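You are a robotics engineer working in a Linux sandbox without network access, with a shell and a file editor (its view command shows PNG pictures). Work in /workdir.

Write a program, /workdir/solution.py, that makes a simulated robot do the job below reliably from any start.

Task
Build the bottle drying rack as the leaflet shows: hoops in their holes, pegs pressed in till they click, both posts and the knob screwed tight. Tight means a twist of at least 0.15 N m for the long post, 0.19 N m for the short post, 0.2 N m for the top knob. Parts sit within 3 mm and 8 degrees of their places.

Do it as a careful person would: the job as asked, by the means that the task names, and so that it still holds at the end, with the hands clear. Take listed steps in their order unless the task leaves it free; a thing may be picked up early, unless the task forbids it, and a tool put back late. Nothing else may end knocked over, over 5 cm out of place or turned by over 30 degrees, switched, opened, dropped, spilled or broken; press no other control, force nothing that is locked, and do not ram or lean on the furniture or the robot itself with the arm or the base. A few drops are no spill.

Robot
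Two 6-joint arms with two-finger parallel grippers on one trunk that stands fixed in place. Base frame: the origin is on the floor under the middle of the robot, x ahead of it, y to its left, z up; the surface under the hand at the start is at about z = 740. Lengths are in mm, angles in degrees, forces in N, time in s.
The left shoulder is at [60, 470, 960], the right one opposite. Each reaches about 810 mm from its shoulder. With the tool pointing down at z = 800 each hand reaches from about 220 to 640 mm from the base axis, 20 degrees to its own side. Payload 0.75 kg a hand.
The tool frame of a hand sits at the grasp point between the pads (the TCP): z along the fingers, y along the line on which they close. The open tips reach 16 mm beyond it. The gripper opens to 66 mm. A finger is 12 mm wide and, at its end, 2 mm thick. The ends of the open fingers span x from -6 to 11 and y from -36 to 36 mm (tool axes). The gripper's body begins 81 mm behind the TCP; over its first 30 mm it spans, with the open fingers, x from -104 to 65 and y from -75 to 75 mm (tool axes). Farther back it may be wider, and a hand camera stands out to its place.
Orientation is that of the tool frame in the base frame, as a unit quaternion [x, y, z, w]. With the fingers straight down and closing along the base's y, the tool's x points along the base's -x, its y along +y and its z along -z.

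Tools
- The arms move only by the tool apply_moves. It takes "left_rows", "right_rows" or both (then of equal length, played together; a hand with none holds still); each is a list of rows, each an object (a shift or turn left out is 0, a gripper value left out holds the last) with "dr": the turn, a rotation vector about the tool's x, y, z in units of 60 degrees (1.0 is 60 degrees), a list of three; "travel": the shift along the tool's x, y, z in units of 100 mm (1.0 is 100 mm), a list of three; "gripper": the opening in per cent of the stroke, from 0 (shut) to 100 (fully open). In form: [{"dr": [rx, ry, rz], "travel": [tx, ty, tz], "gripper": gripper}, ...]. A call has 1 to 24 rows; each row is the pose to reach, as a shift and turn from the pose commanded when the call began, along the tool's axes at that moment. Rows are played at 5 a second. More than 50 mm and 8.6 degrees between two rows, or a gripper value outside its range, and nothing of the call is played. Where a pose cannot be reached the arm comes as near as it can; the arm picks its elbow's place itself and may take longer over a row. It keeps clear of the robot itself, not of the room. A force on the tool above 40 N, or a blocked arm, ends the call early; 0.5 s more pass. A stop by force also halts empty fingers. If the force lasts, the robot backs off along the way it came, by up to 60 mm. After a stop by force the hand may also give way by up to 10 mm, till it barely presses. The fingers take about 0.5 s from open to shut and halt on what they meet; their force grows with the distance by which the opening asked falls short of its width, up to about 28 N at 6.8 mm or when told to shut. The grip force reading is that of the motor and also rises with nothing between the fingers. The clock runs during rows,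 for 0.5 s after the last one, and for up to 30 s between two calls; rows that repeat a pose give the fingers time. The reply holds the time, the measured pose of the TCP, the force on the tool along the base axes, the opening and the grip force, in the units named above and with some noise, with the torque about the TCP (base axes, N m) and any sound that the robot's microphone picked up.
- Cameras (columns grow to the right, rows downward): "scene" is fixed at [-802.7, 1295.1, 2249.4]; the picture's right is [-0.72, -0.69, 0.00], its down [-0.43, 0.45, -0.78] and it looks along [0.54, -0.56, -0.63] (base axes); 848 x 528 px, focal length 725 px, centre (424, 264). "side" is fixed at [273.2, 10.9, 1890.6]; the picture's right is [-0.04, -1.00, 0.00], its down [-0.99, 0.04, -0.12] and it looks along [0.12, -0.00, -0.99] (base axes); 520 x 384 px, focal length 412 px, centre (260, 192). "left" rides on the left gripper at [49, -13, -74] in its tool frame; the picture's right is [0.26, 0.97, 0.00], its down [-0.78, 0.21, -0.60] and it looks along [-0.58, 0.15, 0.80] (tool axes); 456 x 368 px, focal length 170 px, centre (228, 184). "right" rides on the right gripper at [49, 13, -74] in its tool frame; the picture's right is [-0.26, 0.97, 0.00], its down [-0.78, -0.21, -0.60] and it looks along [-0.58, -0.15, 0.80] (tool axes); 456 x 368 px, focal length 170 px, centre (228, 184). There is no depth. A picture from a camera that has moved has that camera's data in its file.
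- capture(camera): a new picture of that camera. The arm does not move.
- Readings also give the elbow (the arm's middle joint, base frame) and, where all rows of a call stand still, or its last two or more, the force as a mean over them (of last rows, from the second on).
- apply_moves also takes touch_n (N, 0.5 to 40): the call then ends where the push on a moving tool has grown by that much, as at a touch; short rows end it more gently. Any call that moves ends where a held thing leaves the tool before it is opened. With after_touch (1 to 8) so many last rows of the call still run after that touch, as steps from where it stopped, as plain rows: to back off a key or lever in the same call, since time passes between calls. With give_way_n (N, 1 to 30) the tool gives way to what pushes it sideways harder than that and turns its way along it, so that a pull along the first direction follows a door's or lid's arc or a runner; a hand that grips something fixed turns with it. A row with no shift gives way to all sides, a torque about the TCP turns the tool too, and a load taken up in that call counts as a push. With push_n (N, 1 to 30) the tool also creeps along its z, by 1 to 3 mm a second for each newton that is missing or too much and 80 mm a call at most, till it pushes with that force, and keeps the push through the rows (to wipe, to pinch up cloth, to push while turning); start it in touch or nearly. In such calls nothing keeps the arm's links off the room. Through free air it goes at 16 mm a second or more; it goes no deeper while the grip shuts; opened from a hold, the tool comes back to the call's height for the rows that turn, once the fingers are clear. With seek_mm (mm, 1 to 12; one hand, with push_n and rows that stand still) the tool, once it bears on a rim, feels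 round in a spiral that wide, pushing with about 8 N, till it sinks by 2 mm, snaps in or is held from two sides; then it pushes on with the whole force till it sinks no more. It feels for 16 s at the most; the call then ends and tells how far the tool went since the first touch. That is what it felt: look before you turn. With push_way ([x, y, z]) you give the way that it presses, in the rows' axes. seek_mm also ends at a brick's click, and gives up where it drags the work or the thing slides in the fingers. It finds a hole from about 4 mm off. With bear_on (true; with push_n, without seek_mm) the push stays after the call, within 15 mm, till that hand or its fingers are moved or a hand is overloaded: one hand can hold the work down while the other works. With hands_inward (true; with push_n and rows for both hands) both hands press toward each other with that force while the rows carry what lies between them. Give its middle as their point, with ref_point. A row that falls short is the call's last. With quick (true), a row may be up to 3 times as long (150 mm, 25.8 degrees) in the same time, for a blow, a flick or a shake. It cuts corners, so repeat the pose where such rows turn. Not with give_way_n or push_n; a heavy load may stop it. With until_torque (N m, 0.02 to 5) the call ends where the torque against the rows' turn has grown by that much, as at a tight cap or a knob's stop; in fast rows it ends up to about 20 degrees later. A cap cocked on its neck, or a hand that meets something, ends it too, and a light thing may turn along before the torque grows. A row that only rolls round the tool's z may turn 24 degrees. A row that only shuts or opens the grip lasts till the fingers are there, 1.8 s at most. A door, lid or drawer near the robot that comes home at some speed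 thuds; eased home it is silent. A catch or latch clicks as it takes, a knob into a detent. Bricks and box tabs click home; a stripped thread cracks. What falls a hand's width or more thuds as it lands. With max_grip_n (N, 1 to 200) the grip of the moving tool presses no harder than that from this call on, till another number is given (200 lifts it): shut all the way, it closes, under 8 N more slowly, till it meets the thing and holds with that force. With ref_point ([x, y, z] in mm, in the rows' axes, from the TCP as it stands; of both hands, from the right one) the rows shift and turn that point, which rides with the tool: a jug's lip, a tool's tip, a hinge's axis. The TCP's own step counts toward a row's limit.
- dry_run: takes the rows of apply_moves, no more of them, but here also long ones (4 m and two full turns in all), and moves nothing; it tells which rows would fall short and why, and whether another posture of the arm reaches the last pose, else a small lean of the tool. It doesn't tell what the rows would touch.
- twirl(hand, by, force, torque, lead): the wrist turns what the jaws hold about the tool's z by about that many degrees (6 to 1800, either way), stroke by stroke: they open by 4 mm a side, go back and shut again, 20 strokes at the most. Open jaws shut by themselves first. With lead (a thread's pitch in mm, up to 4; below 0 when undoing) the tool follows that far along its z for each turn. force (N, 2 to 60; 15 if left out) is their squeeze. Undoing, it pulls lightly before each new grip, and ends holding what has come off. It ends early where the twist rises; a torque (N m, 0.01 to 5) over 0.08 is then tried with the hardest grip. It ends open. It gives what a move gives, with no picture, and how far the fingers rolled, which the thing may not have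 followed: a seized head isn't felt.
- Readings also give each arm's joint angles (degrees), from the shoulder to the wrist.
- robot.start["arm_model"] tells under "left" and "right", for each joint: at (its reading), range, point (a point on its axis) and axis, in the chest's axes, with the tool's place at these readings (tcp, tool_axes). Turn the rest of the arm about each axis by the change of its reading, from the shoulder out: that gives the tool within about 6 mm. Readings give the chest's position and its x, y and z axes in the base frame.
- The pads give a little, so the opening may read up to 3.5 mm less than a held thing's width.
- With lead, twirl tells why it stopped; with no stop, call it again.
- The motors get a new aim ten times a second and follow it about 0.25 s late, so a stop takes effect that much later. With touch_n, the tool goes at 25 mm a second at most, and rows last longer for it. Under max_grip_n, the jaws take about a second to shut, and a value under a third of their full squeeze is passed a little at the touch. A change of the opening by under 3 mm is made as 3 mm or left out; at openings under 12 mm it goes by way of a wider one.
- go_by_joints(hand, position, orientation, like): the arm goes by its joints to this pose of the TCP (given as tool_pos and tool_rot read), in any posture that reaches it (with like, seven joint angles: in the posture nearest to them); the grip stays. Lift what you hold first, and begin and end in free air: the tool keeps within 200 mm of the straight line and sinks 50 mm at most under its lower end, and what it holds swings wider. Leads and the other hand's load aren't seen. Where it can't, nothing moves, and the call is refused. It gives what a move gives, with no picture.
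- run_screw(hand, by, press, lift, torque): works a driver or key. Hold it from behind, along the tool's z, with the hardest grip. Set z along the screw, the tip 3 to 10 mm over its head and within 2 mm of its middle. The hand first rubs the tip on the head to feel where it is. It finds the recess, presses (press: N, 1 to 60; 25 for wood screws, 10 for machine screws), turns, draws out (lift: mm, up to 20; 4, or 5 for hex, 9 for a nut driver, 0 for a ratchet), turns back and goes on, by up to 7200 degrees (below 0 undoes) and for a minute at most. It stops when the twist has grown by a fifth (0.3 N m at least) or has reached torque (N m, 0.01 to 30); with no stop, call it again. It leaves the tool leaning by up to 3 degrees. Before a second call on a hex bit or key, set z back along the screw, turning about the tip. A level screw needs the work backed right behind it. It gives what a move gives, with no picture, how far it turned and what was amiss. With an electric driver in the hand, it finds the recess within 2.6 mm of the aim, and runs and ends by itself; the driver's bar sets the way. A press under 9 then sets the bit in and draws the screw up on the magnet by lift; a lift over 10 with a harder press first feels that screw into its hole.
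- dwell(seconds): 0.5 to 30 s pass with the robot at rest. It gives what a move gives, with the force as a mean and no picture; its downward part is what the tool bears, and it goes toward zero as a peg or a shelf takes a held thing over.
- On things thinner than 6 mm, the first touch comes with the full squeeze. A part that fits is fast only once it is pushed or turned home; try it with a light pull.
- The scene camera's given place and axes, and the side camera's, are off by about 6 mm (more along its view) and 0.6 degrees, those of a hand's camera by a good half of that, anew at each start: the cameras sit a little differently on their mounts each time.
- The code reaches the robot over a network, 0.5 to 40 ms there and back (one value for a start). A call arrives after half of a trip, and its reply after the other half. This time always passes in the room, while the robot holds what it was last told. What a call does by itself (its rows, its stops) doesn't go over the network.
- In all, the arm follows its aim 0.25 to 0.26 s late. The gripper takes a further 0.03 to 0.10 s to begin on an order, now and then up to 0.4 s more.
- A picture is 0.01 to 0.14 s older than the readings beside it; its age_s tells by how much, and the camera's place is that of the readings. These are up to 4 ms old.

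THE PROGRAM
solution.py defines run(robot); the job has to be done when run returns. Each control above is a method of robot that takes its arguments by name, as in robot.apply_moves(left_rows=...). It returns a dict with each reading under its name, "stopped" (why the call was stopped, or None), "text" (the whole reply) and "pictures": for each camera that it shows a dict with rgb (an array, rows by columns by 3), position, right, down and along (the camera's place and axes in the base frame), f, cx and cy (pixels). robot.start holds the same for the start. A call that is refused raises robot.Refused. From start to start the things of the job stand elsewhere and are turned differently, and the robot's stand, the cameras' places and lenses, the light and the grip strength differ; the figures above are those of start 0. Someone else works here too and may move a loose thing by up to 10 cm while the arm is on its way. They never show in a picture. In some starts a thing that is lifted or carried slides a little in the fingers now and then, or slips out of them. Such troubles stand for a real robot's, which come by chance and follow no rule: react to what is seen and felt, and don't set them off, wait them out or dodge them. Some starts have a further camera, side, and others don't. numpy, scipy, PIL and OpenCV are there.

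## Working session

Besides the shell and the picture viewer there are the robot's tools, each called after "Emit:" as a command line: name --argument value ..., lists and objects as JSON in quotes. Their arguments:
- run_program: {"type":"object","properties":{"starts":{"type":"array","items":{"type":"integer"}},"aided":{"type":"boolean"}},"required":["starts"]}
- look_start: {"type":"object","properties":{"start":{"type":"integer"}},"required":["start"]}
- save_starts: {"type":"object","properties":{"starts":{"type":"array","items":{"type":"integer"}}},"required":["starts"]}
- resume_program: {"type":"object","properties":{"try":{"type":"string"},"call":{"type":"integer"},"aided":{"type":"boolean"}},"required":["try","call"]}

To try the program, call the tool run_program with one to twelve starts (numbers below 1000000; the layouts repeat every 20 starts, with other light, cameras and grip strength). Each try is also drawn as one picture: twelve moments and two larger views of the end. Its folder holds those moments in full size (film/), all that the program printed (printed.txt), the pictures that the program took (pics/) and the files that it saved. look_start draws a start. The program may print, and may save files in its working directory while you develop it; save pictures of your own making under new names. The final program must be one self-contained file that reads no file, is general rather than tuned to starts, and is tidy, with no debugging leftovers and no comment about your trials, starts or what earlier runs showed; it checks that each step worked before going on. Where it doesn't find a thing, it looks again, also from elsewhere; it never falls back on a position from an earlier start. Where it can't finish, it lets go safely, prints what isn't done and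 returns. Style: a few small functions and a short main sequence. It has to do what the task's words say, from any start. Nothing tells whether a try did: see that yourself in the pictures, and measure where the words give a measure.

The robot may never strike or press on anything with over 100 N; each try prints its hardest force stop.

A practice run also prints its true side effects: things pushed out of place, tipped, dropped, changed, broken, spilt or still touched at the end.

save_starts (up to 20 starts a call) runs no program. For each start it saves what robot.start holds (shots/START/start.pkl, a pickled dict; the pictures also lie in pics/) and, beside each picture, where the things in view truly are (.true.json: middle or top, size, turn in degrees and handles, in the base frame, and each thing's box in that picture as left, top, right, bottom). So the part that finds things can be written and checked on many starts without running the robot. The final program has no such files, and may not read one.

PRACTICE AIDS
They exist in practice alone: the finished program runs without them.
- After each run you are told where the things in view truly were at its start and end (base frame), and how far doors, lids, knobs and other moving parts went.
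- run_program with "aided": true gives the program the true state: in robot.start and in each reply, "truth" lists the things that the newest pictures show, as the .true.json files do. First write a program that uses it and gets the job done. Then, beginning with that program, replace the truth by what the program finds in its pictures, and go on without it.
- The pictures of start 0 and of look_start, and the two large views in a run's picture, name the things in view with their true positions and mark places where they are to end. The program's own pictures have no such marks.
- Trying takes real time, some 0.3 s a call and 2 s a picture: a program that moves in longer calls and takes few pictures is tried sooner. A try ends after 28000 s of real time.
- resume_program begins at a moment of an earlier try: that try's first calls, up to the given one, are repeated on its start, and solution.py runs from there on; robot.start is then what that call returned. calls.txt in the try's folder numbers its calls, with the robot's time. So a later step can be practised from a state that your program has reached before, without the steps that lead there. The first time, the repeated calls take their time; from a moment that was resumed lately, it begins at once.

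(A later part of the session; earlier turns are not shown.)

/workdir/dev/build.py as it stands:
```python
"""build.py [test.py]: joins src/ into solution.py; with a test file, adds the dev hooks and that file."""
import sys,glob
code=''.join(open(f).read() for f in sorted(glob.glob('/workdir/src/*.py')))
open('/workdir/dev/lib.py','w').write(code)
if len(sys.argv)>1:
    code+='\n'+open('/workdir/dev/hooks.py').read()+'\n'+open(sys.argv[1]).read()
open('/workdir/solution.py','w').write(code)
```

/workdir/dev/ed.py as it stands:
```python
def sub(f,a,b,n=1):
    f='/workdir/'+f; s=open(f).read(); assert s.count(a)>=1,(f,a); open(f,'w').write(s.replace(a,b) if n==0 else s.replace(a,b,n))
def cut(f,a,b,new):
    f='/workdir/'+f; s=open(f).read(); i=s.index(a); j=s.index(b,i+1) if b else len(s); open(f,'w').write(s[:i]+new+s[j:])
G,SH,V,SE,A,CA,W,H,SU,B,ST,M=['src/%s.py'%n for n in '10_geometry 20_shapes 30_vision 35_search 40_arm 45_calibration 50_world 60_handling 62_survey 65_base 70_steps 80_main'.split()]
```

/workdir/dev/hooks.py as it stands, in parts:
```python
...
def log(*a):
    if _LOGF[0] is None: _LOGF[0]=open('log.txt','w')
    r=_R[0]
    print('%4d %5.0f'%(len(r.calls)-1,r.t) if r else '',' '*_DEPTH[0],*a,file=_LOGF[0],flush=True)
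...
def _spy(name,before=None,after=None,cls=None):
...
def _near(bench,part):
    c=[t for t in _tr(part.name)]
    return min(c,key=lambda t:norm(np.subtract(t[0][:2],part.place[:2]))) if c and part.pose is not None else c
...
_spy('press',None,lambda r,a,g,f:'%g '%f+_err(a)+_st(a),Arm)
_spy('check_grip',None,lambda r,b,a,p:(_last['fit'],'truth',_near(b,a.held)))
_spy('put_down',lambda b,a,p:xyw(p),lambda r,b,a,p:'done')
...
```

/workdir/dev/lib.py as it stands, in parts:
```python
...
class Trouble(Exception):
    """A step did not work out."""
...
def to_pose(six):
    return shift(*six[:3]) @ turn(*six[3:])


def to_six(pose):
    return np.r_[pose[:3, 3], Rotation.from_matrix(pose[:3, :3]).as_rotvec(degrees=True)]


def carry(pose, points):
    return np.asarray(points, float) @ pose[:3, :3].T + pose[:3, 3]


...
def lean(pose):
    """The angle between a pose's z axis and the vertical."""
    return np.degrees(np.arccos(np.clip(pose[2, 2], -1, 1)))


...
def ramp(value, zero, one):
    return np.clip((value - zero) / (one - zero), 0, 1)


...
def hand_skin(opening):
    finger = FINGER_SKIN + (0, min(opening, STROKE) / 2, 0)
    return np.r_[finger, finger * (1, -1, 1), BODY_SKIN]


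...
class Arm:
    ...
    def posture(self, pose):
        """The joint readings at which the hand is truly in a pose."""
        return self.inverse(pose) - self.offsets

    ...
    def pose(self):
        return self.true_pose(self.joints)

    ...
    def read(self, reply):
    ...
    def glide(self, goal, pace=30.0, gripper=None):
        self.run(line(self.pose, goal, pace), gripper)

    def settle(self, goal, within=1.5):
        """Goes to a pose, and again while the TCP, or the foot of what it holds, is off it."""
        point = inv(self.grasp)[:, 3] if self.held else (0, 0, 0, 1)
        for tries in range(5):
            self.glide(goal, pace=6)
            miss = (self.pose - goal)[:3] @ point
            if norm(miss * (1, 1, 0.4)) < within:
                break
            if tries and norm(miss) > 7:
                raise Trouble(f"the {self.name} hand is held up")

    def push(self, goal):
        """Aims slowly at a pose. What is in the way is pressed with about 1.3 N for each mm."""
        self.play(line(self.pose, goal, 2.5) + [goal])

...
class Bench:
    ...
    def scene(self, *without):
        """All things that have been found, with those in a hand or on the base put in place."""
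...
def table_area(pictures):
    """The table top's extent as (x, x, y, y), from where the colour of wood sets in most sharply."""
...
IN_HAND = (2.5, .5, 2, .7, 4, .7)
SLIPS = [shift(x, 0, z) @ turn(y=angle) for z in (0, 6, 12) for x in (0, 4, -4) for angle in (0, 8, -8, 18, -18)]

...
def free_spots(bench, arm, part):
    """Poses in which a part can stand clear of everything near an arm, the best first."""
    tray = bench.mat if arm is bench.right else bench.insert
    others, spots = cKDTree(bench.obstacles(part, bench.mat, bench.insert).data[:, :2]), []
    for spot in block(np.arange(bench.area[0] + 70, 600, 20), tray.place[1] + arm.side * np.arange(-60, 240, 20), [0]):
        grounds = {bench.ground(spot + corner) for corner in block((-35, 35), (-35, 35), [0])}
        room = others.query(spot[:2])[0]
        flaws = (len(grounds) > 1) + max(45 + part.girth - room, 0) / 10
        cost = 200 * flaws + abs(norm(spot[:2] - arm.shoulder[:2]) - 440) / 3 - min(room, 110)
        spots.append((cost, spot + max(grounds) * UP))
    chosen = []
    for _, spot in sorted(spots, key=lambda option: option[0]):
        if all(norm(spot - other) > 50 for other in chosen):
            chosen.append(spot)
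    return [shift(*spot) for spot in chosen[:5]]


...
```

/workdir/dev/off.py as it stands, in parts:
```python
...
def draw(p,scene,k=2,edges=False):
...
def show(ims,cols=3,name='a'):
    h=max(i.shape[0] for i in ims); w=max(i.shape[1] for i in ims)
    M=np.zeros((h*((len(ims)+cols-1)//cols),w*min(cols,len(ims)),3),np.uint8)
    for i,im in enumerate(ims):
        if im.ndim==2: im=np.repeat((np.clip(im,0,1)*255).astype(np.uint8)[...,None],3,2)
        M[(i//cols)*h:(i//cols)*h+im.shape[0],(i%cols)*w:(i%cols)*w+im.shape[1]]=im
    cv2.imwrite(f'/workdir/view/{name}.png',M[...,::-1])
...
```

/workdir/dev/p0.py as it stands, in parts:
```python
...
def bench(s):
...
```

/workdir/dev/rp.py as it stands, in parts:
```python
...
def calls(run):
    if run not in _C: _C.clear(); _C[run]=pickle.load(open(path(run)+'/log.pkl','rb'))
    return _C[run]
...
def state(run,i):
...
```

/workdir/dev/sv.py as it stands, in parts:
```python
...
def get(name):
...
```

```bash
cd /workdir; grep -n "locate_parts\|hunt" runs/022_start43/log.txt | tail -4 | cut -c1-260; grep -n "locate_parts\|hunt" runs/022_start45/log.txt | head -8 | cut -c1-260; sed -n '/^ 10[0-9] /,/^ 172 /p' runs/022_start46/log.txt | cut -c1-200; ls runs/022_start43 runs/022_start43/film | head -40
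```

```text
351: 614  1315   locate_parts -> [('orange peg', array([422., 133., 753., 180.,  89.])), ('short post', array([ 291., -559.,  755.,   28.,   90.]))] base [377.7 -56.9 740.  -89.9   0.3] 
360: 642  1386    hunt -> ('short post', '0.42', array([ 290., -560.,  753.,  -17.,   89.]), [([326.0, -581.0, 753.0], -30.0, 90)]) cpu13
361: 642  1386    hunt -> ('short post', '0.42', array([ 290., -560.,  753.,  -17.,   89.]), [([326.0, -581.0, 753.0], -30.0, 90)]) cpu13
362: 642  1386   locate_parts -> [('orange peg', array([422., 135., 756.,  11.,  92.])), ('short post', array([ 290., -560.,  753.,  -17.,   89.]))] base [377.9 -56.3 739.8 -89.9   0.2] cpu29
1:  47    85    hunt -> ('short post', '0.81', array([ 485., -641.,  753.,  136.,   89.]), [([456.0, -615.0, 753.0], 123.0, 90)]) cpu5
2:  47    85   locate_parts -> [('short post', array([ 485., -641.,  753.,  136.,   89.]))] base [ 462.3  -13.7  740.  -178.2    0. ] cpu63
32: 109   198    hunt -> ('hoop', '0.73', array([ 562.,   77.,  751., -117.,   89.]), [([367.0, 347.0, 783.0], -103.0, 0), ([530.0, 85.0, 755.0], 65.0, 90), ([404.0, 25.0, 795.0], -179.0, 0)]) 
33: 109   198   locate_parts -> [('hoop', array([ 562.,   77.,  751., -117.,   89.])), ('short post', array([ 486., -642.,  752.,  161.,   89.]))] base [ 462.1  -13.7  739.6 -178.2    0.2] cpu9
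65: 167   316   locate_parts -> [('hoop', array([ 560.,   77.,  754., -116.,   89.])), ('short post', array([ 486., -642.,  752.,  144.,   88.]))] base [ 462.1  -13.8  739.8 -178.2    0.3] cpu6
74: 195   376   locate_parts -> [('hoop', array([ 560.,   78.,  754., -115.,   89.])), ('short post', array([ 485., -641.,  752.,  175.,   89.]))] base [ 462.2  -13.7  739.7 -178.2    0.2] cpu6
83: 223   439   locate_parts -> [('hoop', array([ 560.,   78.,  753., -117.,   89.])), ('short post', array([ 485., -640.,  754.,  164.,   89.]))] base [ 462.2  -13.7  739.6 -178.2    0.3] cpu5
123: 295   600    hunt -> ('hoop', '0.85', array([531.,  55., 744., 142.,  87.]), [([347.0, -129.0, 795.0], -150.0, 0), ([511.0, 75.0, 745.0], -50.0, 88), ([382.0, -109.0, 795.0], -150.0, 0)]) 
 100   202    grip ('tips', array([866.1, 869. ]))
 101   204   TROUBLE in travel dropped
 101   204  recover 1
 134   268    hunt -> ('hoop', '0.66', array([444., 173., 764.,  45.,  91.]), [([362.0, 387.0, 783.0], -87.0, 0), ([366.0, 317.0, 783.0], -87.0, 0), ([464.0, 148.0, 764.0], 37.0, 90)]) 
 134   268   locate_parts -> [('hoop', array([444., 173., 764.,  45.,  91.]))] base [ 422.5   -5.4  739.9 -120.9    0.1] cpu8
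 134   268  recover -> ok cpu9
 134   268    pick ('left', 'hoop', array([443.9, 173.3, 763.8,  45.3,  90.5]), 'tilt 90', array([-12.,  25.,  25.]))
 136   284     glance hoop 0.98/131 d[0.3 0.2 0.3 1.4]
 138   286     glance hoop 0.97/273 d[ 0.1 -0.2 -0.1  0.2]
 139   289     push 
 140   290     push -> F [-1.2  0.5  5.9] T -0.05 open 23.1 
 140   290     grip ('tips', array([758.9, 757. ]))
 142   294    pick -> F [ 0.2 -2.3 -5.5] T 0.41 open 8.0 
 142   294    put_down [515.7 497.7 744.5 118.8  90. ]
 145   305     check_grip -> ('hoop 0.86/99 d[-1.9  0.6 -2.6  5.5]', 'truth', ([493.0, 535.0, 762.0], -127.0, 96)) 
 146   308     push foot [207.7 597.9  -4. ]
 147   310     push -> foot [209.2 598.1 -14.7]F [-1.9 -0.7  2.8] T 0.03 open 5.6 
 150   315    put_down -> done 
 150   315   bring_near -> ('hoop', True) 
 150   315   best_pulls -> ((1, 0.25, 0.25), array([ 422.5,   -5.4,  739.9, -120.9,    0.1]), array([5.9, 4.6, 0. ]), 0) 
 150   315   pick ('left', 'hoop', array([519.2, 496.9, 742.5,   5.1,  90.3]), 'tilt 48', array([-11.,   0.,  55.]))
 152   319    glance hoop 0.98/191 d[-0.5  1.2  1.6  3.5]
 154   321    glance hoop 0.99/395 d[-0.  -0.1 -0.2  0.1]
 155   324    push 
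 156   326    push -> F [-0.8  1.7  5.8] T -0.08 open 66.1 
 156   326    grip ('tips', array([744.1, 744.7]))
 158   331   pick -> F [ 2.7  1.  -3. ] T 0.03 open 55.6 
 158   331   pecks hoop
 162   345   glance rack base 0.13/291 d[-28.6  28.3  -0.   14.3]
 162   345  TROUBLE in set_hoop the rack base is not where it was seen
 162   345  recover 2
 168   362  recover -> ok 
 168   362   pecks hoop
 169   368      !! ['heard: thud, thud'] stopped in row 24 (left hand): the held thing left the tool; the commanded pose is now the measured one
 169   368     TROUBLE in move the left arm stopped in row 24 (left hand): the held thing left the tool; the commanded pose is now the measured one
 169   368  recover 3
 202   434    hunt -> ('hoop', '0.00', True, [([362.0, 387.0, 783.0], -87.0, 0), ([366.0, 317.0, 783.0], -87.0, 0), ([137.0, -464.0, 5.0], -108.0, 88)]) 
 202   434    hunt -> ('hoop', '0.00', True, [([362.0, 387.0, 783.0], -87.0, 0), ([366.0, 317.0, 783.0], -87.0, 0), ([137.0, -464.0, 5.0], -108.0, 88)]) 
 202   434   locate_parts -> [('hoop', None)] base [ 409.8   38.3  741.7 -132.4    0.3] cpu7
 202   434  recover -> ok cpu8
 202   434   pick ('left', 'hoop', array([368.1, 314.1, 745.6, -87.3,   0.1]), 'tilt 0', array([ 0.,  0., 75.]))
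 204   448    glance hoop 0.88/72 d[ 0.8 -0.  -0.1  0.2]
 206   450    glance hoop 0.88/148 d[0.  0.2 0.2 0.2]
 208   454    grip ('tips', array([802.8, 802.8]))
 210   457   pick -> F [ 0.1 -0.3 -2.2] T 0.02 open 10.8 
 210   457   pecks hoop
 212   462   glance rack base 0.80/326 d[-1.2  0.   0.8  0.2]
 212   462   check_grip -> ('hoop 0.81/53 d[ 1.6 -2.3 -0.4  2.6]', 'truth', ([291.0, -18.0, 830.0], -132.0, 1)) 
 214   464   glance rack base 0.88/301 d[0.2 0.7 0.7 0.2]
 216   468   push foot [ 0.1  1.  15.4]
 217   469   push -> foot [ 0.4 -0.4 10. ]F [ 0.3 -1.4  0.9] T -0.02 open 10.8 
 218   470   press -> 4 foot [ 0.3 -0.6  6.2]F [-1.5  2.8  1. ] T -0.05 open 10.8 
 218   470   push foot [ 0.3 -0.6  6.2]
 219   472   push -> foot [ 0.8 -0.9 -0.1]F [0.6 0.  1.4] T -0.06 open 10.8 
 223   478   glance rack base 0.89/295 d[-0.  -0.   0.4  0.2]
 223   478   misfit -> ('hoop', np.float64(139.99999999999994), (array([ 0.4, -0.1,  0.4,  0.1,  2.5, -0.3]), 'mid 2.4'), '0.73/66', [0, 4, 88]) 
 223   478  set_hoop -> ok 
 223   478   pick ('left', 'hoop', array([364.3, 384.3, 744.8, -87.3,   0.1]), 'tilt 0', array([ 0.,  0., 75.]))
 225   484    glance hoop 0.90/67 d[ 1.4 -0.1  0.7  0.3]
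 227   486    glance hoop 0.90/147 d[-0.1  0.   0.1  0.3]
 229   489    grip ('tips', array([803.8, 803.8]))
 231   494   pick -> F [ 0.3 -0.6 -2.4] T 0.02 open 10.8 
 231   494   pecks hoop
 233   498   glance rack base 0.94/316 d[ 0.2 -0.3  0.4  0.2]
 233   498   check_grip -> ('hoop 0.92/50 d[-1.   0.5 -1.6  0.8]', 'truth', ([314.0, 14.0, 827.0], -133.0, 2)) 
 235   501   glance rack base 0.95/314 d[-0.1  0.1  0.1  0.1]
 236   502   push foot [ 0.3 -0.7 15.6]
 237   504   push -> foot [-0.7  0.1  8.9]F [0.  0.6 1.2] T 0.02 open 10.8 
 238   505   press -> 4 foot [-1.4  0.4  3.3]F [ 0.4 -0.9  2. ] T 0.05 open 10.8 
 238   505   push foot [-1.4  0.4  3.3]
 239   507   push -> foot [-0.2 -0.5  0.4]F [-0.4 -0.2  6. ] T -0.09 open 10.8 
 243   512   glance rack base 0.92/311 d[-0.2  0.2 -0.2  0.2]
 243   512   misfit -> ('hoop', np.float64(100.00000000000003), (array([ 0.2,  0. ,  0.6,  0.8,  3.3, -0.2]), 'mid 2.8'), '0.82/66', [5, 4, 88]) 
 243   512  set_hoop -> ok 
 243   512  TROUBLE in set_hoop no hoop is to be seen
 243   512  recover 1
 276   575    hunt -> ('hoop', '0.24', array([304.,  -9., 758.,  48.,   0.]), [([304.0, -2.0, 797.0], -132.0, 5), ([277.0, -31.0, 796.0], -132.0, 4), ([137.0, -464.0, 5.0], -108.0, 88)]) 
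 276   575    hunt -> ('hoop', '0.24', array([304.,  -9., 758.,  48.,   0.]), [([304.0, -2.0, 797.0], -132.0, 5), ([277.0, -31.0, 796.0], -132.0, 4), ([137.0, -464.0, 5.0], -108.0, 88)]) 
 276   575   locate_parts -> [('hoop', None)] base [ 409.3   39.3  744.3 -132.2    1.4] cpu7
 276   575  recover -> ok cpu8
 276   575  TROUBLE in set_hoop no hoop is to be seen
 276   575  recover 2
 304   634    hunt -> ('hoop', '0.01', array([284., -18., 758., 123.,   0.]), [([304.0, -2.0, 797.0], -132.0, 5), ([277.0, -31.0, 796.0], -132.0, 4), ([137.0, -464.0, 5.0], -108.0, 88)]) 
 304   634    hunt -> ('hoop', '0.01', array([284., -18., 758., 123.,   0.]), [([304.0, -2.0, 797.0], -132.0, 5), ([277.0, -31.0, 796.0], -132.0, 4), ([137.0, -464.0, 5.0], -108.0, 88)]) 
 304   634   locate_parts -> [('hoop', None)] base [ 409.7   39.5  744.5 -132.2    1.5] cpu6
 304   634  recover -> ok cpu7
 304   634  TROUBLE in set_hoop no hoop is to be seen
 304   634  recover 3
 332   692    hunt -> ('hoop', '0.00', True, [([304.0, -2.0, 797.0], -132.0, 5), ([277.0, -31.0, 796.0], -132.0, 4), ([137.0, -464.0, 5.0], -108.0, 88)]) 
 332   692    hunt -> ('hoop', '0.00', True, [([304.0, -2.0, 797.0], -132.0, 5), ([277.0, -31.0, 796.0], -132.0, 4), ([137.0, -464.0, 5.0], -108.0, 88)]) 
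 332   692   locate_parts -> [('hoop', None)] base [ 409.6   39.3  744.6 -132.2    1.6] cpu5
 332   692  recover -> ok cpu6
 332   692  TROUBLE in set_hoop no hoop is to be seen
 332   692  SABOTAGE skip set_hoop
 332   692   pick ('left', 'orange peg', array([466.1, 249.1, 747.2, -32. ,   0.1]), 'tilt 0', array([ 0.,  0., 77.]))
 334   703    glance orange peg 0.90/48 d[0.6 0.2 0.9 0.7]
 336   705    glance orange peg 0.99/101 d[-0.2 -0.1  0.4  4.5]
 337   707    grip ('tips', array([808.1, 808. ]))
 339   711   pick -> F [-0.2  0.2 -2.2] T 0.03 open 11.2 
 339   711   pecks orange peg
 341   714   glance rack base 0.96/371 d[-0.2 -0.2 -0.3  0.1]
 341   714   check_grip -> ('orange peg 1.00/28 d[ 0.  -1.3 -0.5  1.1]', 'truth', ([385.0, 82.0, 838.0], -118.0, 1)) 
 343   717   glance rack base 0.94/389 d[-0.1 -0.  -0.2  0. ]
 343   717   check_grip -> ('orange peg 0.96/27 d[-0.3  0.  -0.1  0.2]', 'truth', ([386.0, 83.0, 824.0], -117.0, 2)) 
 348   725   push foot [ 1.5 -1.3 15.5]
 349   727   push -> foot [ 2.1 -3.  13.8]F [ 1.3 -0.5 11.9] T 0.01 open 11.2 
 350   728   press -> 4 foot [ 2.  -3.  13.9]F [ 2.2 -3.7  8.9] T -0.07 open 11.2 
 351   730   press -> 7 foot [ 1.8 -2.9 13.9]F [ 1.  -2.3 11.9] T 0.03 open 11.2 
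 352   731   press -> 10 foot [ 1.8 -2.8 13.9]F [ 2.8 -3.7 14.9] T -0.01 open 11.2 
 355   735   glance rack base 0.97/369 d[-0.1  0.  -0.3  0.1]
 355   735   check_grip -> ('orange peg 1.00/27 d[ 1.5 -1.2 -0.5  1.2]', 'truth', ([385.0, 82.0, 837.0], -118.0, 2)) 
 357   738   glance rack base 0.96/380 d[ 0.1  0.  -0.   0. ]
 357   738   check_grip -> ('orange peg 0.96/25 d[ 0.2 -0.1 -0.2  0.1]', 'truth', ([385.0, 81.0, 829.0], -118.0, 1)) 
 358   740   push foot [-0.1  0.9 13.8]
 359   742   push -> foot [-0.8  1.  10.5]F [-2.   1.5  4.9] T 0.06 open 11.2 
 360   743   press -> 4 foot [-0.8  1.1  7.2]F [-2.   2.5  5.6] T 0.04 open 11.2 
 361   744   press -> 10 foot [-0.8  1.5  6.2]F [ 1.9 -1.8  9.3] T -0.03 open 11.2 
 362   746      !! ['heard: snap'] None
 362   746   press -> 13 foot [-0.7  1.3  1.3]F [-3.2  2.3 13.7] T 0.06 open 10.8 
 362   746   let_go ('foot [-0.7  1.3  1.3]', 'F [-3.2  2.3 13.7] T 0.06 open 10.8')
 363   747    play -> ('foot [-0.8  1.1  1.2]', 'F [ 0.9 -2.1  8.5] T 0.03 open 10.8') 
 365   751  press_peg -> ok 
 365   751   pick ('left', 'orange peg', array([462.6, 318.9, 746.8, -12.8,   0.2]), 'tilt 0', array([ 0.,  0., 77.]))
 367   755    glance orange peg 1.00/48 d[1.1 0.2 0.6 2.6]
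 369   757    glance orange peg 1.00/101 d[-0.1  0.   0.2  3.2]
 370   760    grip ('tips', array([807.7, 807.8]))
 372   764   pick -> F [ 0.5 -0.6 -2. ] T 0.02 open 10.8 
 372   764   pecks orange peg
 373   765    SABOTAGE orange peg [471. 273. 856.]
 374   767    grip ('tips', array([840.2, 839.9]))
 375   769   TROUBLE in travel dropped
 375   769  recover 1
 407   830    hunt -> ('hoop', '0.34', array([304., -10., 758.,  48.,   0.]), [([304.0, -3.0, 797.0], -132.0, 6), ([277.0, -32.0, 796.0], -132.0, 5), ([137.0, -464.0, 5.0], -108.0, 88)]) cpu5
 407   830    hunt -> ('hoop', '0.34', array([304., -10., 758.,  48.,   0.]), [([304.0, -3.0, 797.0], -132.0, 6), ([277.0, -32.0, 796.0], -132.0, 5), ([137.0, -464.0, 5.0], -108.0, 88)]) cpu5
 407   830   locate_parts -> [('hoop', None)] base [ 409.5   39.2  744.4 -132.2    1.5] cpu16
 407   830  recover -> ok cpu17
 407   830   pick ('left', 'orange peg', array([471.4, 273.3, 745.7, -46.5,   0.1]), 'tilt 0', array([ 0.,  0., 77.]))
 409   863    glance orange peg 1.00/49 d[0.7 0.2 0.9 0.8]
 411   866    glance orange peg 1.00/102 d[-0.1  0.   0.3  2.4]
 412   868    grip ('tips', array([805.6, 805.6]))
 414   872   pick -> F [ 0.7  0.5 -1.7] T -0.01 open 10.8 
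 414   872   pecks orange peg
 416   875   glance rack base 0.99/252 d[ 0.6 -0.1 -0.2  0.1]
 416   875   check_grip -> ('orange peg 0.97/29 d[ 0.1 -0.1 -0.5  0.1]', 'truth', ([469.0, 177.0, 841.0], -112.0, 1)) 
 418   877   glance rack base 0.98/224 d[ 0.3 -0.  -0.1  0.1]
 418   877   check_grip -> ('orange peg 1.00/25 d[-0.2 -0.1 -0.2  0.1]', 'truth', ([472.0, 180.0, 827.0], -112.0, 2)) 
 419   879   push foot [-0.   0.7 13.6]
 420   880   push -> foot [ 0.7 -0.4 10.2]F [-0.2 -0.4  3.7] T -0.02 open 10.8 
 421   882   press -> 4 foot [ 1.  -0.1  8.9]F [-3.3  3.7  5.7] T -0.04 open 10.8 
 422   883   press -> 7 foot [-0.3 -0.   6. ]F [ 0.6 -0.2  8.2] T -0.04 open 10.8 
 423   885   press -> 10 foot [ 0.5 -0.2  5.2]F [ 4.  -1.6  8.2] T -0.01 open 10.8 
 424   886      !! ['heard: snap'] None
 424   886   press -> 13 foot [ 0.2 -0.   0.9]F [ 1.2 -0.5 14. ] T 0.09 open 10.8 
 424   886   let_go ('foot [ 0.2 -0.   0.9]', 'F [ 1.2 -0.5 14. ] T 0.09 open 10.8')
 425   887    play -> ('foot [-0.6 -0.1  1.1]', 'F [-0.5  0.8  5.3] T 0.10 open 10.8') 
 427   891  press_peg -> ok 
 427   891   pick ('left', 'orange peg', array([459.6, 388.9, 746.3, -10.1,   0.1]), 'tilt 0', array([ 0.,  0., 77.]))
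 429   895    glance orange peg 1.00/46 d[0.7 0.5 1.1 0.3]
 431   897    glance orange peg 0.99/105 d[-0.4 -0.3  1.2  0.8]
 432   899    grip ('tips', array([807.9, 808. ]))
 434   903   pick -> F [-0.2  0.3 -1.7] T 0.03 open 10.8 
 434   903   pecks orange peg
 436   908   glance rack base 0.94/378 d[-0.8  0.3 -0.   0.1]
 436   908   check_grip -> ('orange peg 1.00/26 d[ 1.  -0.2 -1.2  0.7]', 'truth', ([426.0, 129.0, 838.0], -118.0, 2)) 
 438   910   glance rack base 0.91/398 d[-0.2 -0.2 -0.1  0.1]
 438   910   check_grip -> ('orange peg 1.00/26 d[-0.3  0.1 -0.3  0.4]', 'truth', ([428.0, 131.0, 826.0], -118.0, 2)) 
 439   912   push foot [-0.7 -1.  14.9]
 440   914   push -> foot [-0.1 -0.3 10.3]F [-0.8  0.4  3.3] T -0.04 open 10.8 
 441   916   press -> 4 foot [-0.  -0.1  8.8]F [-3.2  2.2  6. ] T 0.09 open 10.8 
 442   917   press -> 7 foot [-0.3  0.2  5. ]F [ 1.6 -0.8 11.3] T 0.06 open 10.8 
 443   918      !! ['heard: snap'] None
 443   918   press -> 10 foot [-0.1  0.3  0.9]F [-1.6  1.9  8.1] T 0.08 open 10.8 
 443   918   let_go ('foot [-0.1  0.3  0.9]', 'F [-1.6  1.9  8.1] T 0.08 open 10.8')
 444   919    play -> ('foot [-0.   0.2  0.9]', 'F [1.6 0.1 6.3] T 0.05 open 10.8') 
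 446   923  press_peg -> ok 
 446   923   pick ('left', 'green peg', array([536.8, 252.3, 746.2, -20.8,   0.1]), 'tilt 16', array([ 0.,  0., 95.]))
 448   927    glance green peg 0.99/111 d[-0.5  0.6  0.4  0.9]
 450   929    glance green peg 1.00/239 d[0.1 0.  0.1 1.7]
 451   932    grip ('tips', array([826.9, 826.9]))
 453   935   pick -> F [-0.2 -0.6 -1.3] T 0.04 open 11.2 
 453   935   pecks green peg
 454   937    SABOTAGE green peg [532. 193. 893.]
 455   938    grip ('tips', array([878.1, 877.4]))
 456   940   TROUBLE in travel dropped
 456   940  recover 1
 461   953  recover -> ok 
 461   953   pecks green peg
 463   956   glance rack base 0.50/199 d[-3.6 -2.8 -0.5  0.9]
 463   956  TROUBLE in press_peg the rack base is not where it was seen
 463   956  recover 2
 469   972  recover -> ok 
 469   972   pecks green peg
 471   975   glance rack base 0.88/180 d[-0.7 -1.1 -0.5  0.2]
 471   975   check_grip -> ('green peg 0.13/53 d[ 0.2  3.4 -0.3  1.3]', 'truth', ([437.0, 28.0, 828.0], -115.0, 23)) 
 473   978   glance rack base 0.90/176 d[ 0.7  0.5 -0.4  0.2]
 473   978   check_grip -> ('green peg 0.72/145 d[-2.6 -2.9 -1.4  1.9]', 'truth', ([440.0, 27.0, 827.0], -115.0, 25)) 
 475   983  TROUBLE in press_peg the left hand is held up
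 475   983  recover 3
 481   999   put_down [408.6 517.  742.1   8.7  51.8]
 484  1006    check_grip -> ('green peg 0.70/71 d[ 4.5 -2.5 -5.7  4.4]', 'truth', ([425.0, 520.0, 802.0], -68.0, 72)) 
 485  1008    push foot [-46.1 498.7 -14.9]
 486  1010    push -> foot [-46.1 498.5 -23.8]F [ 1.  -0.1  2. ] T 0.00 open 10.8 
 489  1015   put_down -> done 
 518  1072    hunt -> ('hoop', '0.58', array([311.,  -1., 759.,  48.,   0.]), [([308.0, 2.0, 798.0], -132.0, 5), ([281.0, -28.0, 797.0], -132.0, 5), ([137.0, -464.0, 5.0], -108.0, 88)]) 
 518  1072    hunt -> ('green peg', '0.93', array([ 364.,  500.,  749., -174.,   92.]), [([526.0, 397.0, 817.0], -87.0, 0), ([530.0, 327.0, 817.0], -87.0, 0), ([429.0, 522.0, 748.0], -75.0, 91)]) 
 518  1072    hunt -> ('hoop', '0.58', array([311.,  -1., 759.,  48.,   0.]), [([308.0, 2.0, 798.0], -132.0, 5), ([281.0, -28.0, 797.0], -132.0, 5), ([137.0, -464.0, 5.0], -108.0, 88)]) 
 518  1072   locate_parts -> [('green peg', array([ 364.,  500.,  749., -174.,   92.]))] base [ 408.9   39.5  744.2 -132.1    1.5] cpu9
 518  1072  recover -> ok cpu10
 518  1072   pick ('left', 'green peg', array([ 363.7,  499.9,  748.5, -173.8,   91.8]), 'tilt 55', array([-10.,   0., 102.]))
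 520  1088    glance green peg 0.90/162 d[0.1 1.4 0.6 2. ]
 522  1090    glance green peg 0.89/340 d[-0.2 -0.   0.   0.8]
 523  1093    push 
 524  1094    push -> F [-4.8 -0.9  4.3] T 0.01 open 27.6 
 524  1094    grip ('tips', array([743.7, 744.2]))
 526  1098   pick -> F [ 2.7 -0.2 -1.9] T -0.04 open 11.2 
 526  1098   pecks green peg
 529  1109   glance rack base 0.66/168 d[-0.3 -0.  -0.   0.5]
 529  1109   check_grip -> ('green peg 1.00/152 d[-3.4 -6.2  0.4  3.8]', 'truth', ([452.0, 15.0, 866.0], 167.0, 2)) 
 531  1111   glance rack base 0.73/246 d[-0.6 -0.1 -0.4  0. ]
 531  1111   check_grip -> ('green peg 0.99/139 d[-0.1 -0.3 -0.   0.3]', 'truth', ([453.0, 18.0, 848.0], 167.0, 2)) 
 532  1113   push foot [-0.6  0.6 14.1]
 533  1115   push -> foot [1.8 0.2 8.8]F [-2.2  3.4  1.5] T 0.01 open 10.8 
 534  1116   press -> 4 foot [2.  0.4 7.1]F [1.2 0.3 5.4] T -0.07 open 10.8 
 535  1118   press -> 10 foot [1.8 0.6 3.5]F [ 1.8 -1.1 10.1] T -0.02 open 10.8 
 536  1119      !! ['heard: snap'] None
 536  1119   press -> 13 foot [ 1.2  1.2 -0.9]F [ 3.  -2.2 14.4] T 0.00 open 10.8 
 536  1119   let_go ('foot [ 1.2  1.2 -0.9]', 'F [ 3.  -2.2 14.4] T 0.00 open 10.8')
 537  1120    play -> ('foot [ 1.2  1.  -1. ]', 'F [ 4.5 -4.2  5.4] T -0.01 open 10.8') 
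 539  1124  press_peg -> ok 
 539  1124   pick ('left', 'green peg', array([531.9, 322.9, 746.5, -13.5,   0.2]), 'tilt 16', array([ 0.,  0., 95.]))
 542  1131    glance green peg 0.99/111 d[1.1 0.2 0.1 2. ]
 544  1134    glance green peg 0.99/241 d[-0.1  0.   0.1  1.9]
 545  1136    grip ('tips', array([825., 825.]))
 547  1140   pick -> F [ 0.8  0.1 -2.2] T 0.00 open 11.2 
 547  1140   pecks green peg
 548  1141    SABOTAGE green peg [550. 261. 873.]
 549  1143    grip ('tips', array([857.4, 856.8]))
 550  1144   TROUBLE in travel dropped
 550  1144  recover 1
 582  1205    hunt -> ('hoop', '0.00', True, [([305.0, -1.0, 798.0], -132.0, 2), ([278.0, -31.0, 797.0], -132.0, 2), ([137.0, -464.0, 5.0], -108.0, 88)]) 
 582  1205    hunt -> ('green peg', '0.94', array([561., 259., 752.,  12.,  92.]), [([526.0, 397.0, 817.0], -87.0, 0), ([626.0, 290.0, 750.0], -71.0, 93), ([453.0, 19.0, 833.0], 167.0, 2)]) 
 582  1205    hunt -> ('hoop', '0.00', True, [([305.0, -1.0, 798.0], -132.0, 2), ([278.0, -31.0, 797.0], -132.0, 2), ([137.0, -464.0, 5.0], -108.0, 88)]) 
 582  1205   locate_parts -> [('hoop', None), ('green peg', array([561., 259., 752.,  12.,  92.]))] base [ 408.6   39.7  744.3 -132.1    1.5] cpu7
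 582  1205  recover -> ok cpu7
 582  1205   plan -> none 
 582  1205   plan -> none 
 582  1205    pick ('left', 'green peg', array([ 561.2,  259.4,  752. , -167.8,   92.2]), 'tilt 110', array([-11.,   0.,  91.]))
 584  1220     glance green peg 0.97/76 d[-9.6 -5.1  7.1  1. ]
 586  1222     glance green peg 0.92/157 d[-1.2 -0.6  0.6  0.3]
 587  1224     push 
 588  1226     push -> F [-1.6  0.4  2.2] T 0.04 open 28.0 
 588  1226     grip ('tips', array([751.5, 751.9]))
 590  1230    pick -> F [ 0.  -0.2 -2.3] T 0.03 open 11.2 
 590  1230    put_down [532.2 468.3 747.  118.9  90. ]
 593  1238     check_grip -> ('green peg 0.83/72 d[ 0.8 -0.  -1.2  1. ]', 'truth', ([526.0, 397.0, 817.0], -87.0, 0)) 
 594  1240     push foot [ -9.8 354.6 -10.7]
 595  1242     push -> foot [ -8.9 355.1 -12.3]F [-4.  -2.1 18.8] T 0.01 open 11.2 
 598  1247    put_down -> done 
 598  1247   bring_near -> ('green peg', True) 
 598  1247   pick ('left', 'green peg', array([533.7, 468.2, 752.6,  42.5,  89.7]), 'tilt 48', array([-4.,  0., 98.]))
 600  1252    glance green peg 0.77/158 d[-4.6  6.3  0.   0.5]
 602  1254    glance green peg 1.00/329 d[-3.2  5.2 -4.3  1.5]
 604  1258    push 
 605  1260    push -> F [-1.  -0.3  9.4] T 0.02 open 28.3 
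 605  1260    grip ('tips', array([744.2, 745.1]))
 607  1263   pick -> F [ 2.5  1.2 -2.2] T 0.01 open 11.2 
 607  1263   pecks green peg
 610  1274   glance rack base 0.69/396 d[-0.4  0.4 -0.3  0.2]
 610  1274   check_grip -> ('green peg 1.00/159 d[-0.4  1.1  0.7  2.5]', 'truth', ([539.0, 112.0, 868.0], -144.0, 5)) 
 612  1277   glance rack base 0.70/379 d[ 0.3 -0.2 -0.2  0.1]
 612  1277   check_grip -> ('green peg 1.00/149 d[-0.  -0.5 -0.3  0.5]', 'truth', ([541.0, 114.0, 854.0], -144.0, 2)) 
 615  1282   push foot [-0.4 -1.1 15. ]
 616  1283   push -> foot [-0.5 -2.1  9.2]F [-0.6 -0.2  1.4] T 0.04 open 10.8 
 617  1285   press -> 4 foot [-0.7 -1.2  5.3]F [-4.4  0.7  1. ] T 0.00 open 10.8 
 618  1286   press -> 10 foot [-1.  -1.  -0.2]F [ 3.7 -1.5 10.1] T 0.03 open 10.8 
 619  1287      !! ['heard: snap'] None
 619  1287   press -> 13 foot [-1.1 -0.4 -4.3]F [-1.7  0.7 13.7] T 0.08 open 10.8 
 619  1287   let_go ('foot [-1.1 -0.4 -4.3]', 'F [-1.7  0.7 13.7] T 0.08 open 10.8')
 620  1288    play -> ('foot [-1.1 -0.4 -4.2]', 'F [ 0.4 -0.2  2.8] T -0.02 open 10.8') 
 622  1292  press_peg -> ok 
 622  1292   pick ('left', 'green peg', array([528.4, 392.9, 746.4,  -4.4,   0.1]), 'tilt 16', array([ 0.,  0., 95.]))
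 625  1300    glance green peg 0.98/110 d[0.3 0.4 0.3 0.6]
 627  1302    glance green peg 0.98/238 d[-0.  -0.   0.1  2.2]
 628  1304    grip ('tips', array([826.7, 826.7]))
 630  1308   pick -> F [ 0.2 -0.5 -3. ] T 0.05 open 11.2 
 630  1308   pecks green peg
 633  1315   glance rack base 0.89/352 d[-2.  -0.8  0.4  0.5]
 633  1315   check_grip -> ('green peg 1.00/95 d[ 0.  -0.5 -0.   0.3]', 'truth', ([498.0, 65.0, 867.0], -127.0, 1)) 
 635  1318   glance rack base 0.86/342 d[ 0.5  0.5 -0.   0.1]
 635  1318   check_grip -> ('green peg 0.97/91 d[0.  0.1 0.3 0.1]', 'truth', ([495.0, 68.0, 850.0], -126.0, 2)) 
 638  1323   push foot [ 0.3 -0.4 13.7]
 639  1324   push -> foot [ 1.8 -1.4 10.7]F [ 0.8 -0.5  0.9] T -0.02 open 11.2 
 640  1326   press -> 4 foot [-0.5  0.5  6.2]F [-0.6  0.4  2.5] T 0.06 open 11.2 
 641  1327   press -> 10 foot [-0.6  0.7  1.1]F [-0.6  0.5 12. ] T -0.01 open 11.2 
 642  1328   press -> 13 foot [-0.1  0.3  0.7]F [ 1.3 -2.1 11.9] T 0.03 open 11.2 
 643  1330      !! ['heard: snap'] None
 643  1330   press -> 16 foot [ 0.3  1.1 -3.5]F [-0.8 -0.2 19.1] T 0.01 open 11.2 
 643  1330   let_go ('foot [ 0.3  1.1 -3.5]', 'F [-0.8 -0.2 19.1] T 0.01 open 11.2')
 644  1331    play -> ('foot [ 1.3  0.8 -3.4]', 'F [-2.8  2.7  3.4] T 0.02 open 11.2') 
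 646  1334  press_peg -> ok 
 650  1345  END
runs/022_start43:
calls.txt
film
film.png
log.pkl
log.txt
pics
printed.txt
snaps.pkl
solution.py

runs/022_start43/film:
00_0s.png
01_40s.png
02_96s.png
03_147s.png
04_207s.png
05_289s.png
06_457s.png
07_627s.png
08_789s.png
09_948s.png
10_1206s.png
11_1386s.png
```

```bash
cd /workdir; cat > dev/q.py <<'E'
from rp import *
def show_calls(run,cap,rng):
    B,a,p=state(run,cap); C=calls(run)
    for i in rng:
        n,k,r=C[i]
        if n=='apply_moves':
            a.read(C[i-1][2]) if 'left_tool_pos' in C[i-1][2] else None
            rows=k.get('left_rows'); P0=a.pose
            Ps=[P0@to_pose(np.r_[np.array(w['travel'])*100,np.array(w['dr'])*60]) for w in rows]
            print(i,len(rows),'t',r['t'],'start',P0[:3,3],a.joints)
            for P in Ps[::3]: print('    ',P[:3,3],'z',P[:3,2].round(2)*100,a.posture(P).round(),'low',carry(P,hand_skin(60))[:,2].min().round())
            a.read(r); print('   end',a.pose[:3,3],a.joints,a.force,r['stopped'])
show_calls('022_start46',162,range(159,162))
print([l for l in open('/workdir/runs/022_start51/log.txt') if l[:4].strip().isdigit() and 155<int(l[:4])<180][-9:])
E
python3 dev/q.py 2>&1 | cut -c1-1500
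```

```text
159 24 t 337.2 start [492.4 543.8 778.9] [ 25.8  47.3  93.9 -51.2  51.9 -52.7]
     [490.5 543.6 797. ] z [ 30. -55. -78.] [ 26.  45.  94. -50.  53. -55.] low 784.0
     [494.8 548.3 857.8] z [ 32. -54. -78.] [ 26.  37.  93. -45.  59. -63.] low 844.0
     [493.8 550.  915.3] z [ 32. -53. -79.] [ 26.  31.  90. -41.  65. -71.] low 901.0
     [502.1 534.8 944.4] z [ 29. -55. -78.] [ 24.  29.  86. -39.  70. -71.] low 929.0
     [525.1 490.6 946.8] z [ 25. -58. -78.] [ 18.  32.  82. -40.  69. -57.] low 927.0
     [542.  441.5 949.2] z [ 21. -60. -77.] [ 11.  34.  78. -40.  70. -44.] low 925.0
     [553.4 389.1 951.5] z [ 16. -63. -76.] [  5.  36.  74. -41.  70. -31.] low 923.0
     [558.1 333.9 953.8] z [ 11. -65. -75.] [ -1.  39.  70. -41.  70. -18.] low 923.0
   end [543.1 286.6 956.5] [ -6.7  38.3  70.4 -42.2  69.7  -8.7] [-4.3 -0.3 -0.9] None
160 24 t 342.9 start [543.1 286.6 956.5] [ -6.7  38.3  70.4 -42.2  69.7  -8.7]
     [541.5 267.5 957.3] z [  4. -67. -74.] [ -9.  39.  69. -42.  70.  -4.] low 925.0
     [531.2 209.7 959.9] z [ -2. -68. -73.] [-15.  41.  65. -43.  70.   9.] low 926.0
     [513.8 152.  962.5] z [ -7. -69. -72.] [-22.  44.  61. -43.  70.  22.] low 929.0
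     [488.6  95.5 965. ] z [-13. -69. -71.] [-28.  46.  57. -44.  70.  35.] low 933.0
     [456.2  41.1 967.5] z [-19. -69. -70.] [-34.  48.  53. -44.  70.  48.] low 938.0
     [416.3  -9.9 969.9] z [-26. -68. -68.] [-41.  51.  49. -45.  70.  61.] low 945.0
     [369.7 -56.9 972.2] z [-32. -67. -67.] [-47.  53.  44. -45.  70.  74.] low 953.0
     [332.1 -83.8 949.9] z [-37. -65. -67.] [-51.  56.  44. -46.  69.  85.] low 930.0
   end [323.9 -78.9 899.9] [-51.8  56.9  51.2 -48.4  63.7  91.3] [0.4 0.2 0.6] None
161 6 t 344.8 start [323.9 -78.9 899.9] [-51.8  56.9  51.2 -48.4  63.7  91.3]
     [323.2 -79.2 881.9] z [-38. -63. -68.] [-52.  58.  52. -49.  62.  93.] low 863.0
     [322.  -80.  847.3] z [-38. -63. -67.] [-52.  61.  53. -51.  60.  97.] low 828.0
   end [323.6 -77.8 845.8] [-51.8  61.1  54.  -51.4  59.1  97.3] [ 0.8 -0.1  1.9] None
[' 165   316     push -> foot [224.1 628.7  -8.1]F [-16.2  -4.9  23. ] T -0.16 open 5.9 \n', ' 168   322    put_down -> done \n', " 168   322   bring_near -> ('hoop', True) \n", " 168   322   pick ('left', 'hoop', array([ 495.3,  599.6,  750.4, -175.9,   89.7]), 'tilt 48', array([-4.,  0., 48.]))\n", ' 170   325    glance hoop 0.98/178 d[-2.5 -2.8 -8.7  2.6]\n', ' 172   328    glance hoop 0.99/390 d[-0.  -0.  -0.3  0.5]\n', ' 176   335      !! [] stopped in row 5 (left hand): the force on the tool passed its limit at 41 N (the readings are from after the stop); the commanded pose is now the measured one\n', ' 176   335     TROUBLE in move the left arm stopped in row 5 (left hand): the force on the tool passed its limit at 41 N (the readings are from after the stop); the commanded pose is now the measured one\n', ' 176   335  recover 2\n']
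```

```bash
cd /workdir; cat > dev/q.py <<'E'
from rp import *
B,a,p=state('022_start51',172); C=calls('022_start51')
for i in range(169,179):
    n,k,r=C[i]
    if n=='apply_moves':
        a.read(r); print(i,len(k['left_rows']),a.pose[:3,3],a.joints,a.force,a.opening,'low',carry(a.pose,hand_skin(a.opening))[:,2].min().round(1),r['stopped'] is not None, np.array(k['left_rows'][-1]['travel'])*100)
show([draw(p,B.scene(),2)],1)
print([ (t['name'],t['centre']) for t in p.truth if 'hoop' in t['name']])
E
python3 dev/q.py 2>&1 | cut -c1-300
```

```text
169 14 [447.4 653.9 780.4] [ 44.3  47.6  94.3 -57.2  55.1 -46.8] [-0.4 -2.4  1.8] 65.9 low 767.4 False [-57.2  18.9  16.2]
171 6 [453.5 642.6 763.1] [ 41.8  49.5  93.9 -56.7  52.4 -47.7] [-2.1 -1.6  0.9] 65.9 low 749.5 False [ 0.1  4.7 23.8]
173 7 [460.2 637.1 752.9] [ 40.5  51.   93.4 -57.9  50.8 -47.1] [-11.3  -1.7  12.8] 64.7 low 739.4 False [-0.5  0.2 20. ]
174 5 [460.9 637.4 752.8] [ 40.5  51.3  93.  -57.7  51.2 -47.6] [-17.5  -4.   22.3] 64.0 low 739.1 False [-0.8  1.9  6.3]
175 5 [460.9 637.5 752.4] [ 40.5  51.2  93.2 -58.   50.9 -46.9] [-18.2  -0.6  28.7] 64.0 low 739.0 False [-2.4  7.   7.3]
176 5 [460.  637.2 753. ] [ 40.6  51.2  93.2 -57.8  51.2 -47. ] [-2.6 -1.4  4.9] 65.5 low 739.4 True [-0.4  2.3  5.7]
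177 2 [460.  637.1 753. ] [ 40.6  51.1  93.2 -57.8  51.2 -47. ] [-2.3 -0.6  3.8] 65.5 low 739.4 False [0. 0. 0.]
178 3 [460.  637.1 753. ] [ 40.6  51.1  93.2 -57.8  51.2 -47. ] [-3.8 -0.4  2.6] 65.5 low 739.4 False [0. 0. 0.]
[('lid hoop', [295.0, 482.0, 783.0]), ('lid hoop', [467.0, 624.0, 745.0]), ('lid hoop', [264.0, -72.0, 795.0])]
```

View /workdir/view/a.png

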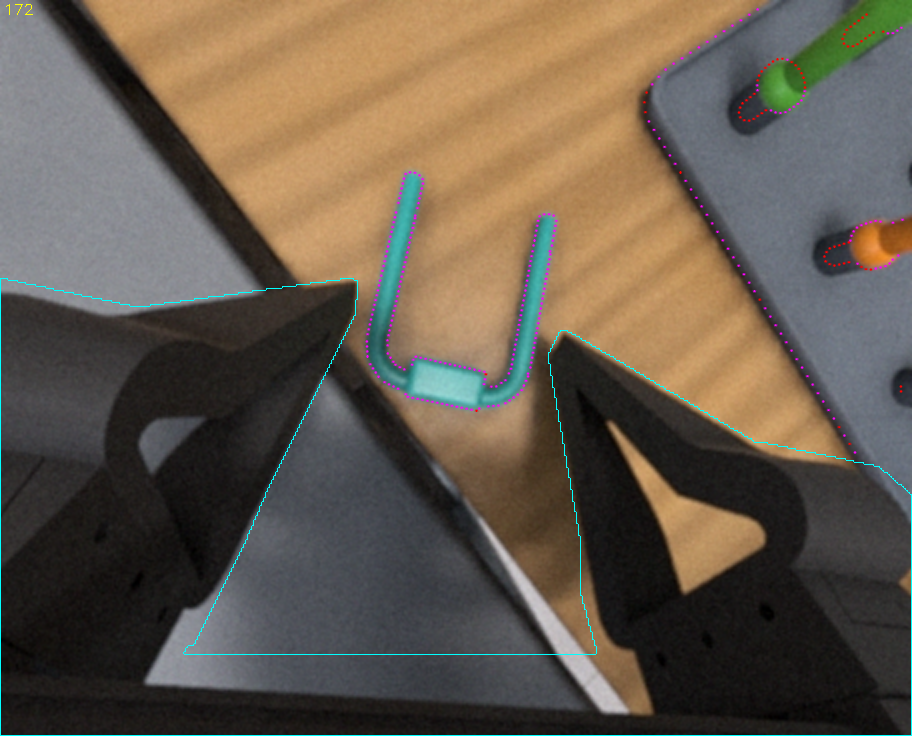

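```bash
cd /workdir; cat > dev/e.py <<'E'
from ed import *
cut(A,"        for tries in range(5):","    def push(",'''        for tries in range(5):
            self.glide(goal, pace=6)
            miss, touching = (self.pose - goal)[:3] @ point, norm(self.force) > 12
            if (tries or touching) and norm(miss) > 7:
                raise Trouble(f"the {self.name} hand is held up")
            if touching or norm(miss * (1, 1, 0.4)) < within:
                break

''')
sub(H,"for z in (0, 6, 12) for x in (0, 4, -4) for angle in (0, 8, -8, 18, -18)]","for z in (0, 6, 12, 24, 36) for x in (0, 4, -4)\n         for angle in (0, 8, -8, 18, -18)]")
sub(H,"        flaws = (len(grounds) > 1) + max(45 + part.girth - room, 0) / 10\n","        edge = min(abs(spot[1] - side) for side in bench.area[2:])\n        flaws = (len(grounds) > 1) + max(45 + part.girth - room, 0) / 10 + ramp(edge, 110, 60)\n")
E
(cd dev; python3 e.py); python3 - <<'E'
import re
s=open('/workdir/dev/hooks.py').read()
s=s.replace("_spy('check_grip',None,lambda r,b,a,p:(_last['fit'],'truth',_near(b,a.held)))","_g=[0]\n_spy('check_grip',lambda b,a,p:_g.__setitem__(0,a.grasp),lambda r,b,a,p:(_last['fit'],'slid',to_six(_g[0]@inv(a.grasp))[[0,1,2]],'%.0f'%lean(_g[0]@inv(a.grasp))))")
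open('/workdir/dev/hooks.py','w').write(s)
E
cat dev/t0.py; python3 dev/build.py dev/t0.py
cd dev; python3 - <<'E'
from sv import *
for n in ('021_start27','019_start12','022_start51'):
    try:
        B,P,T=get(n); print(n,table_area(P))
    except Exception as e: print(n,e)
E
```

```text
021_start27 (np.float64(248.0), np.float64(776.0), np.float64(-692.0), np.float64(508.0))
019_start12 (np.float64(196.0), np.float64(776.0), np.float64(-632.0), np.float64(572.0))
022_start51 (np.float64(196.0), np.float64(776.0), np.float64(-532.0), np.float64(668.0))
```

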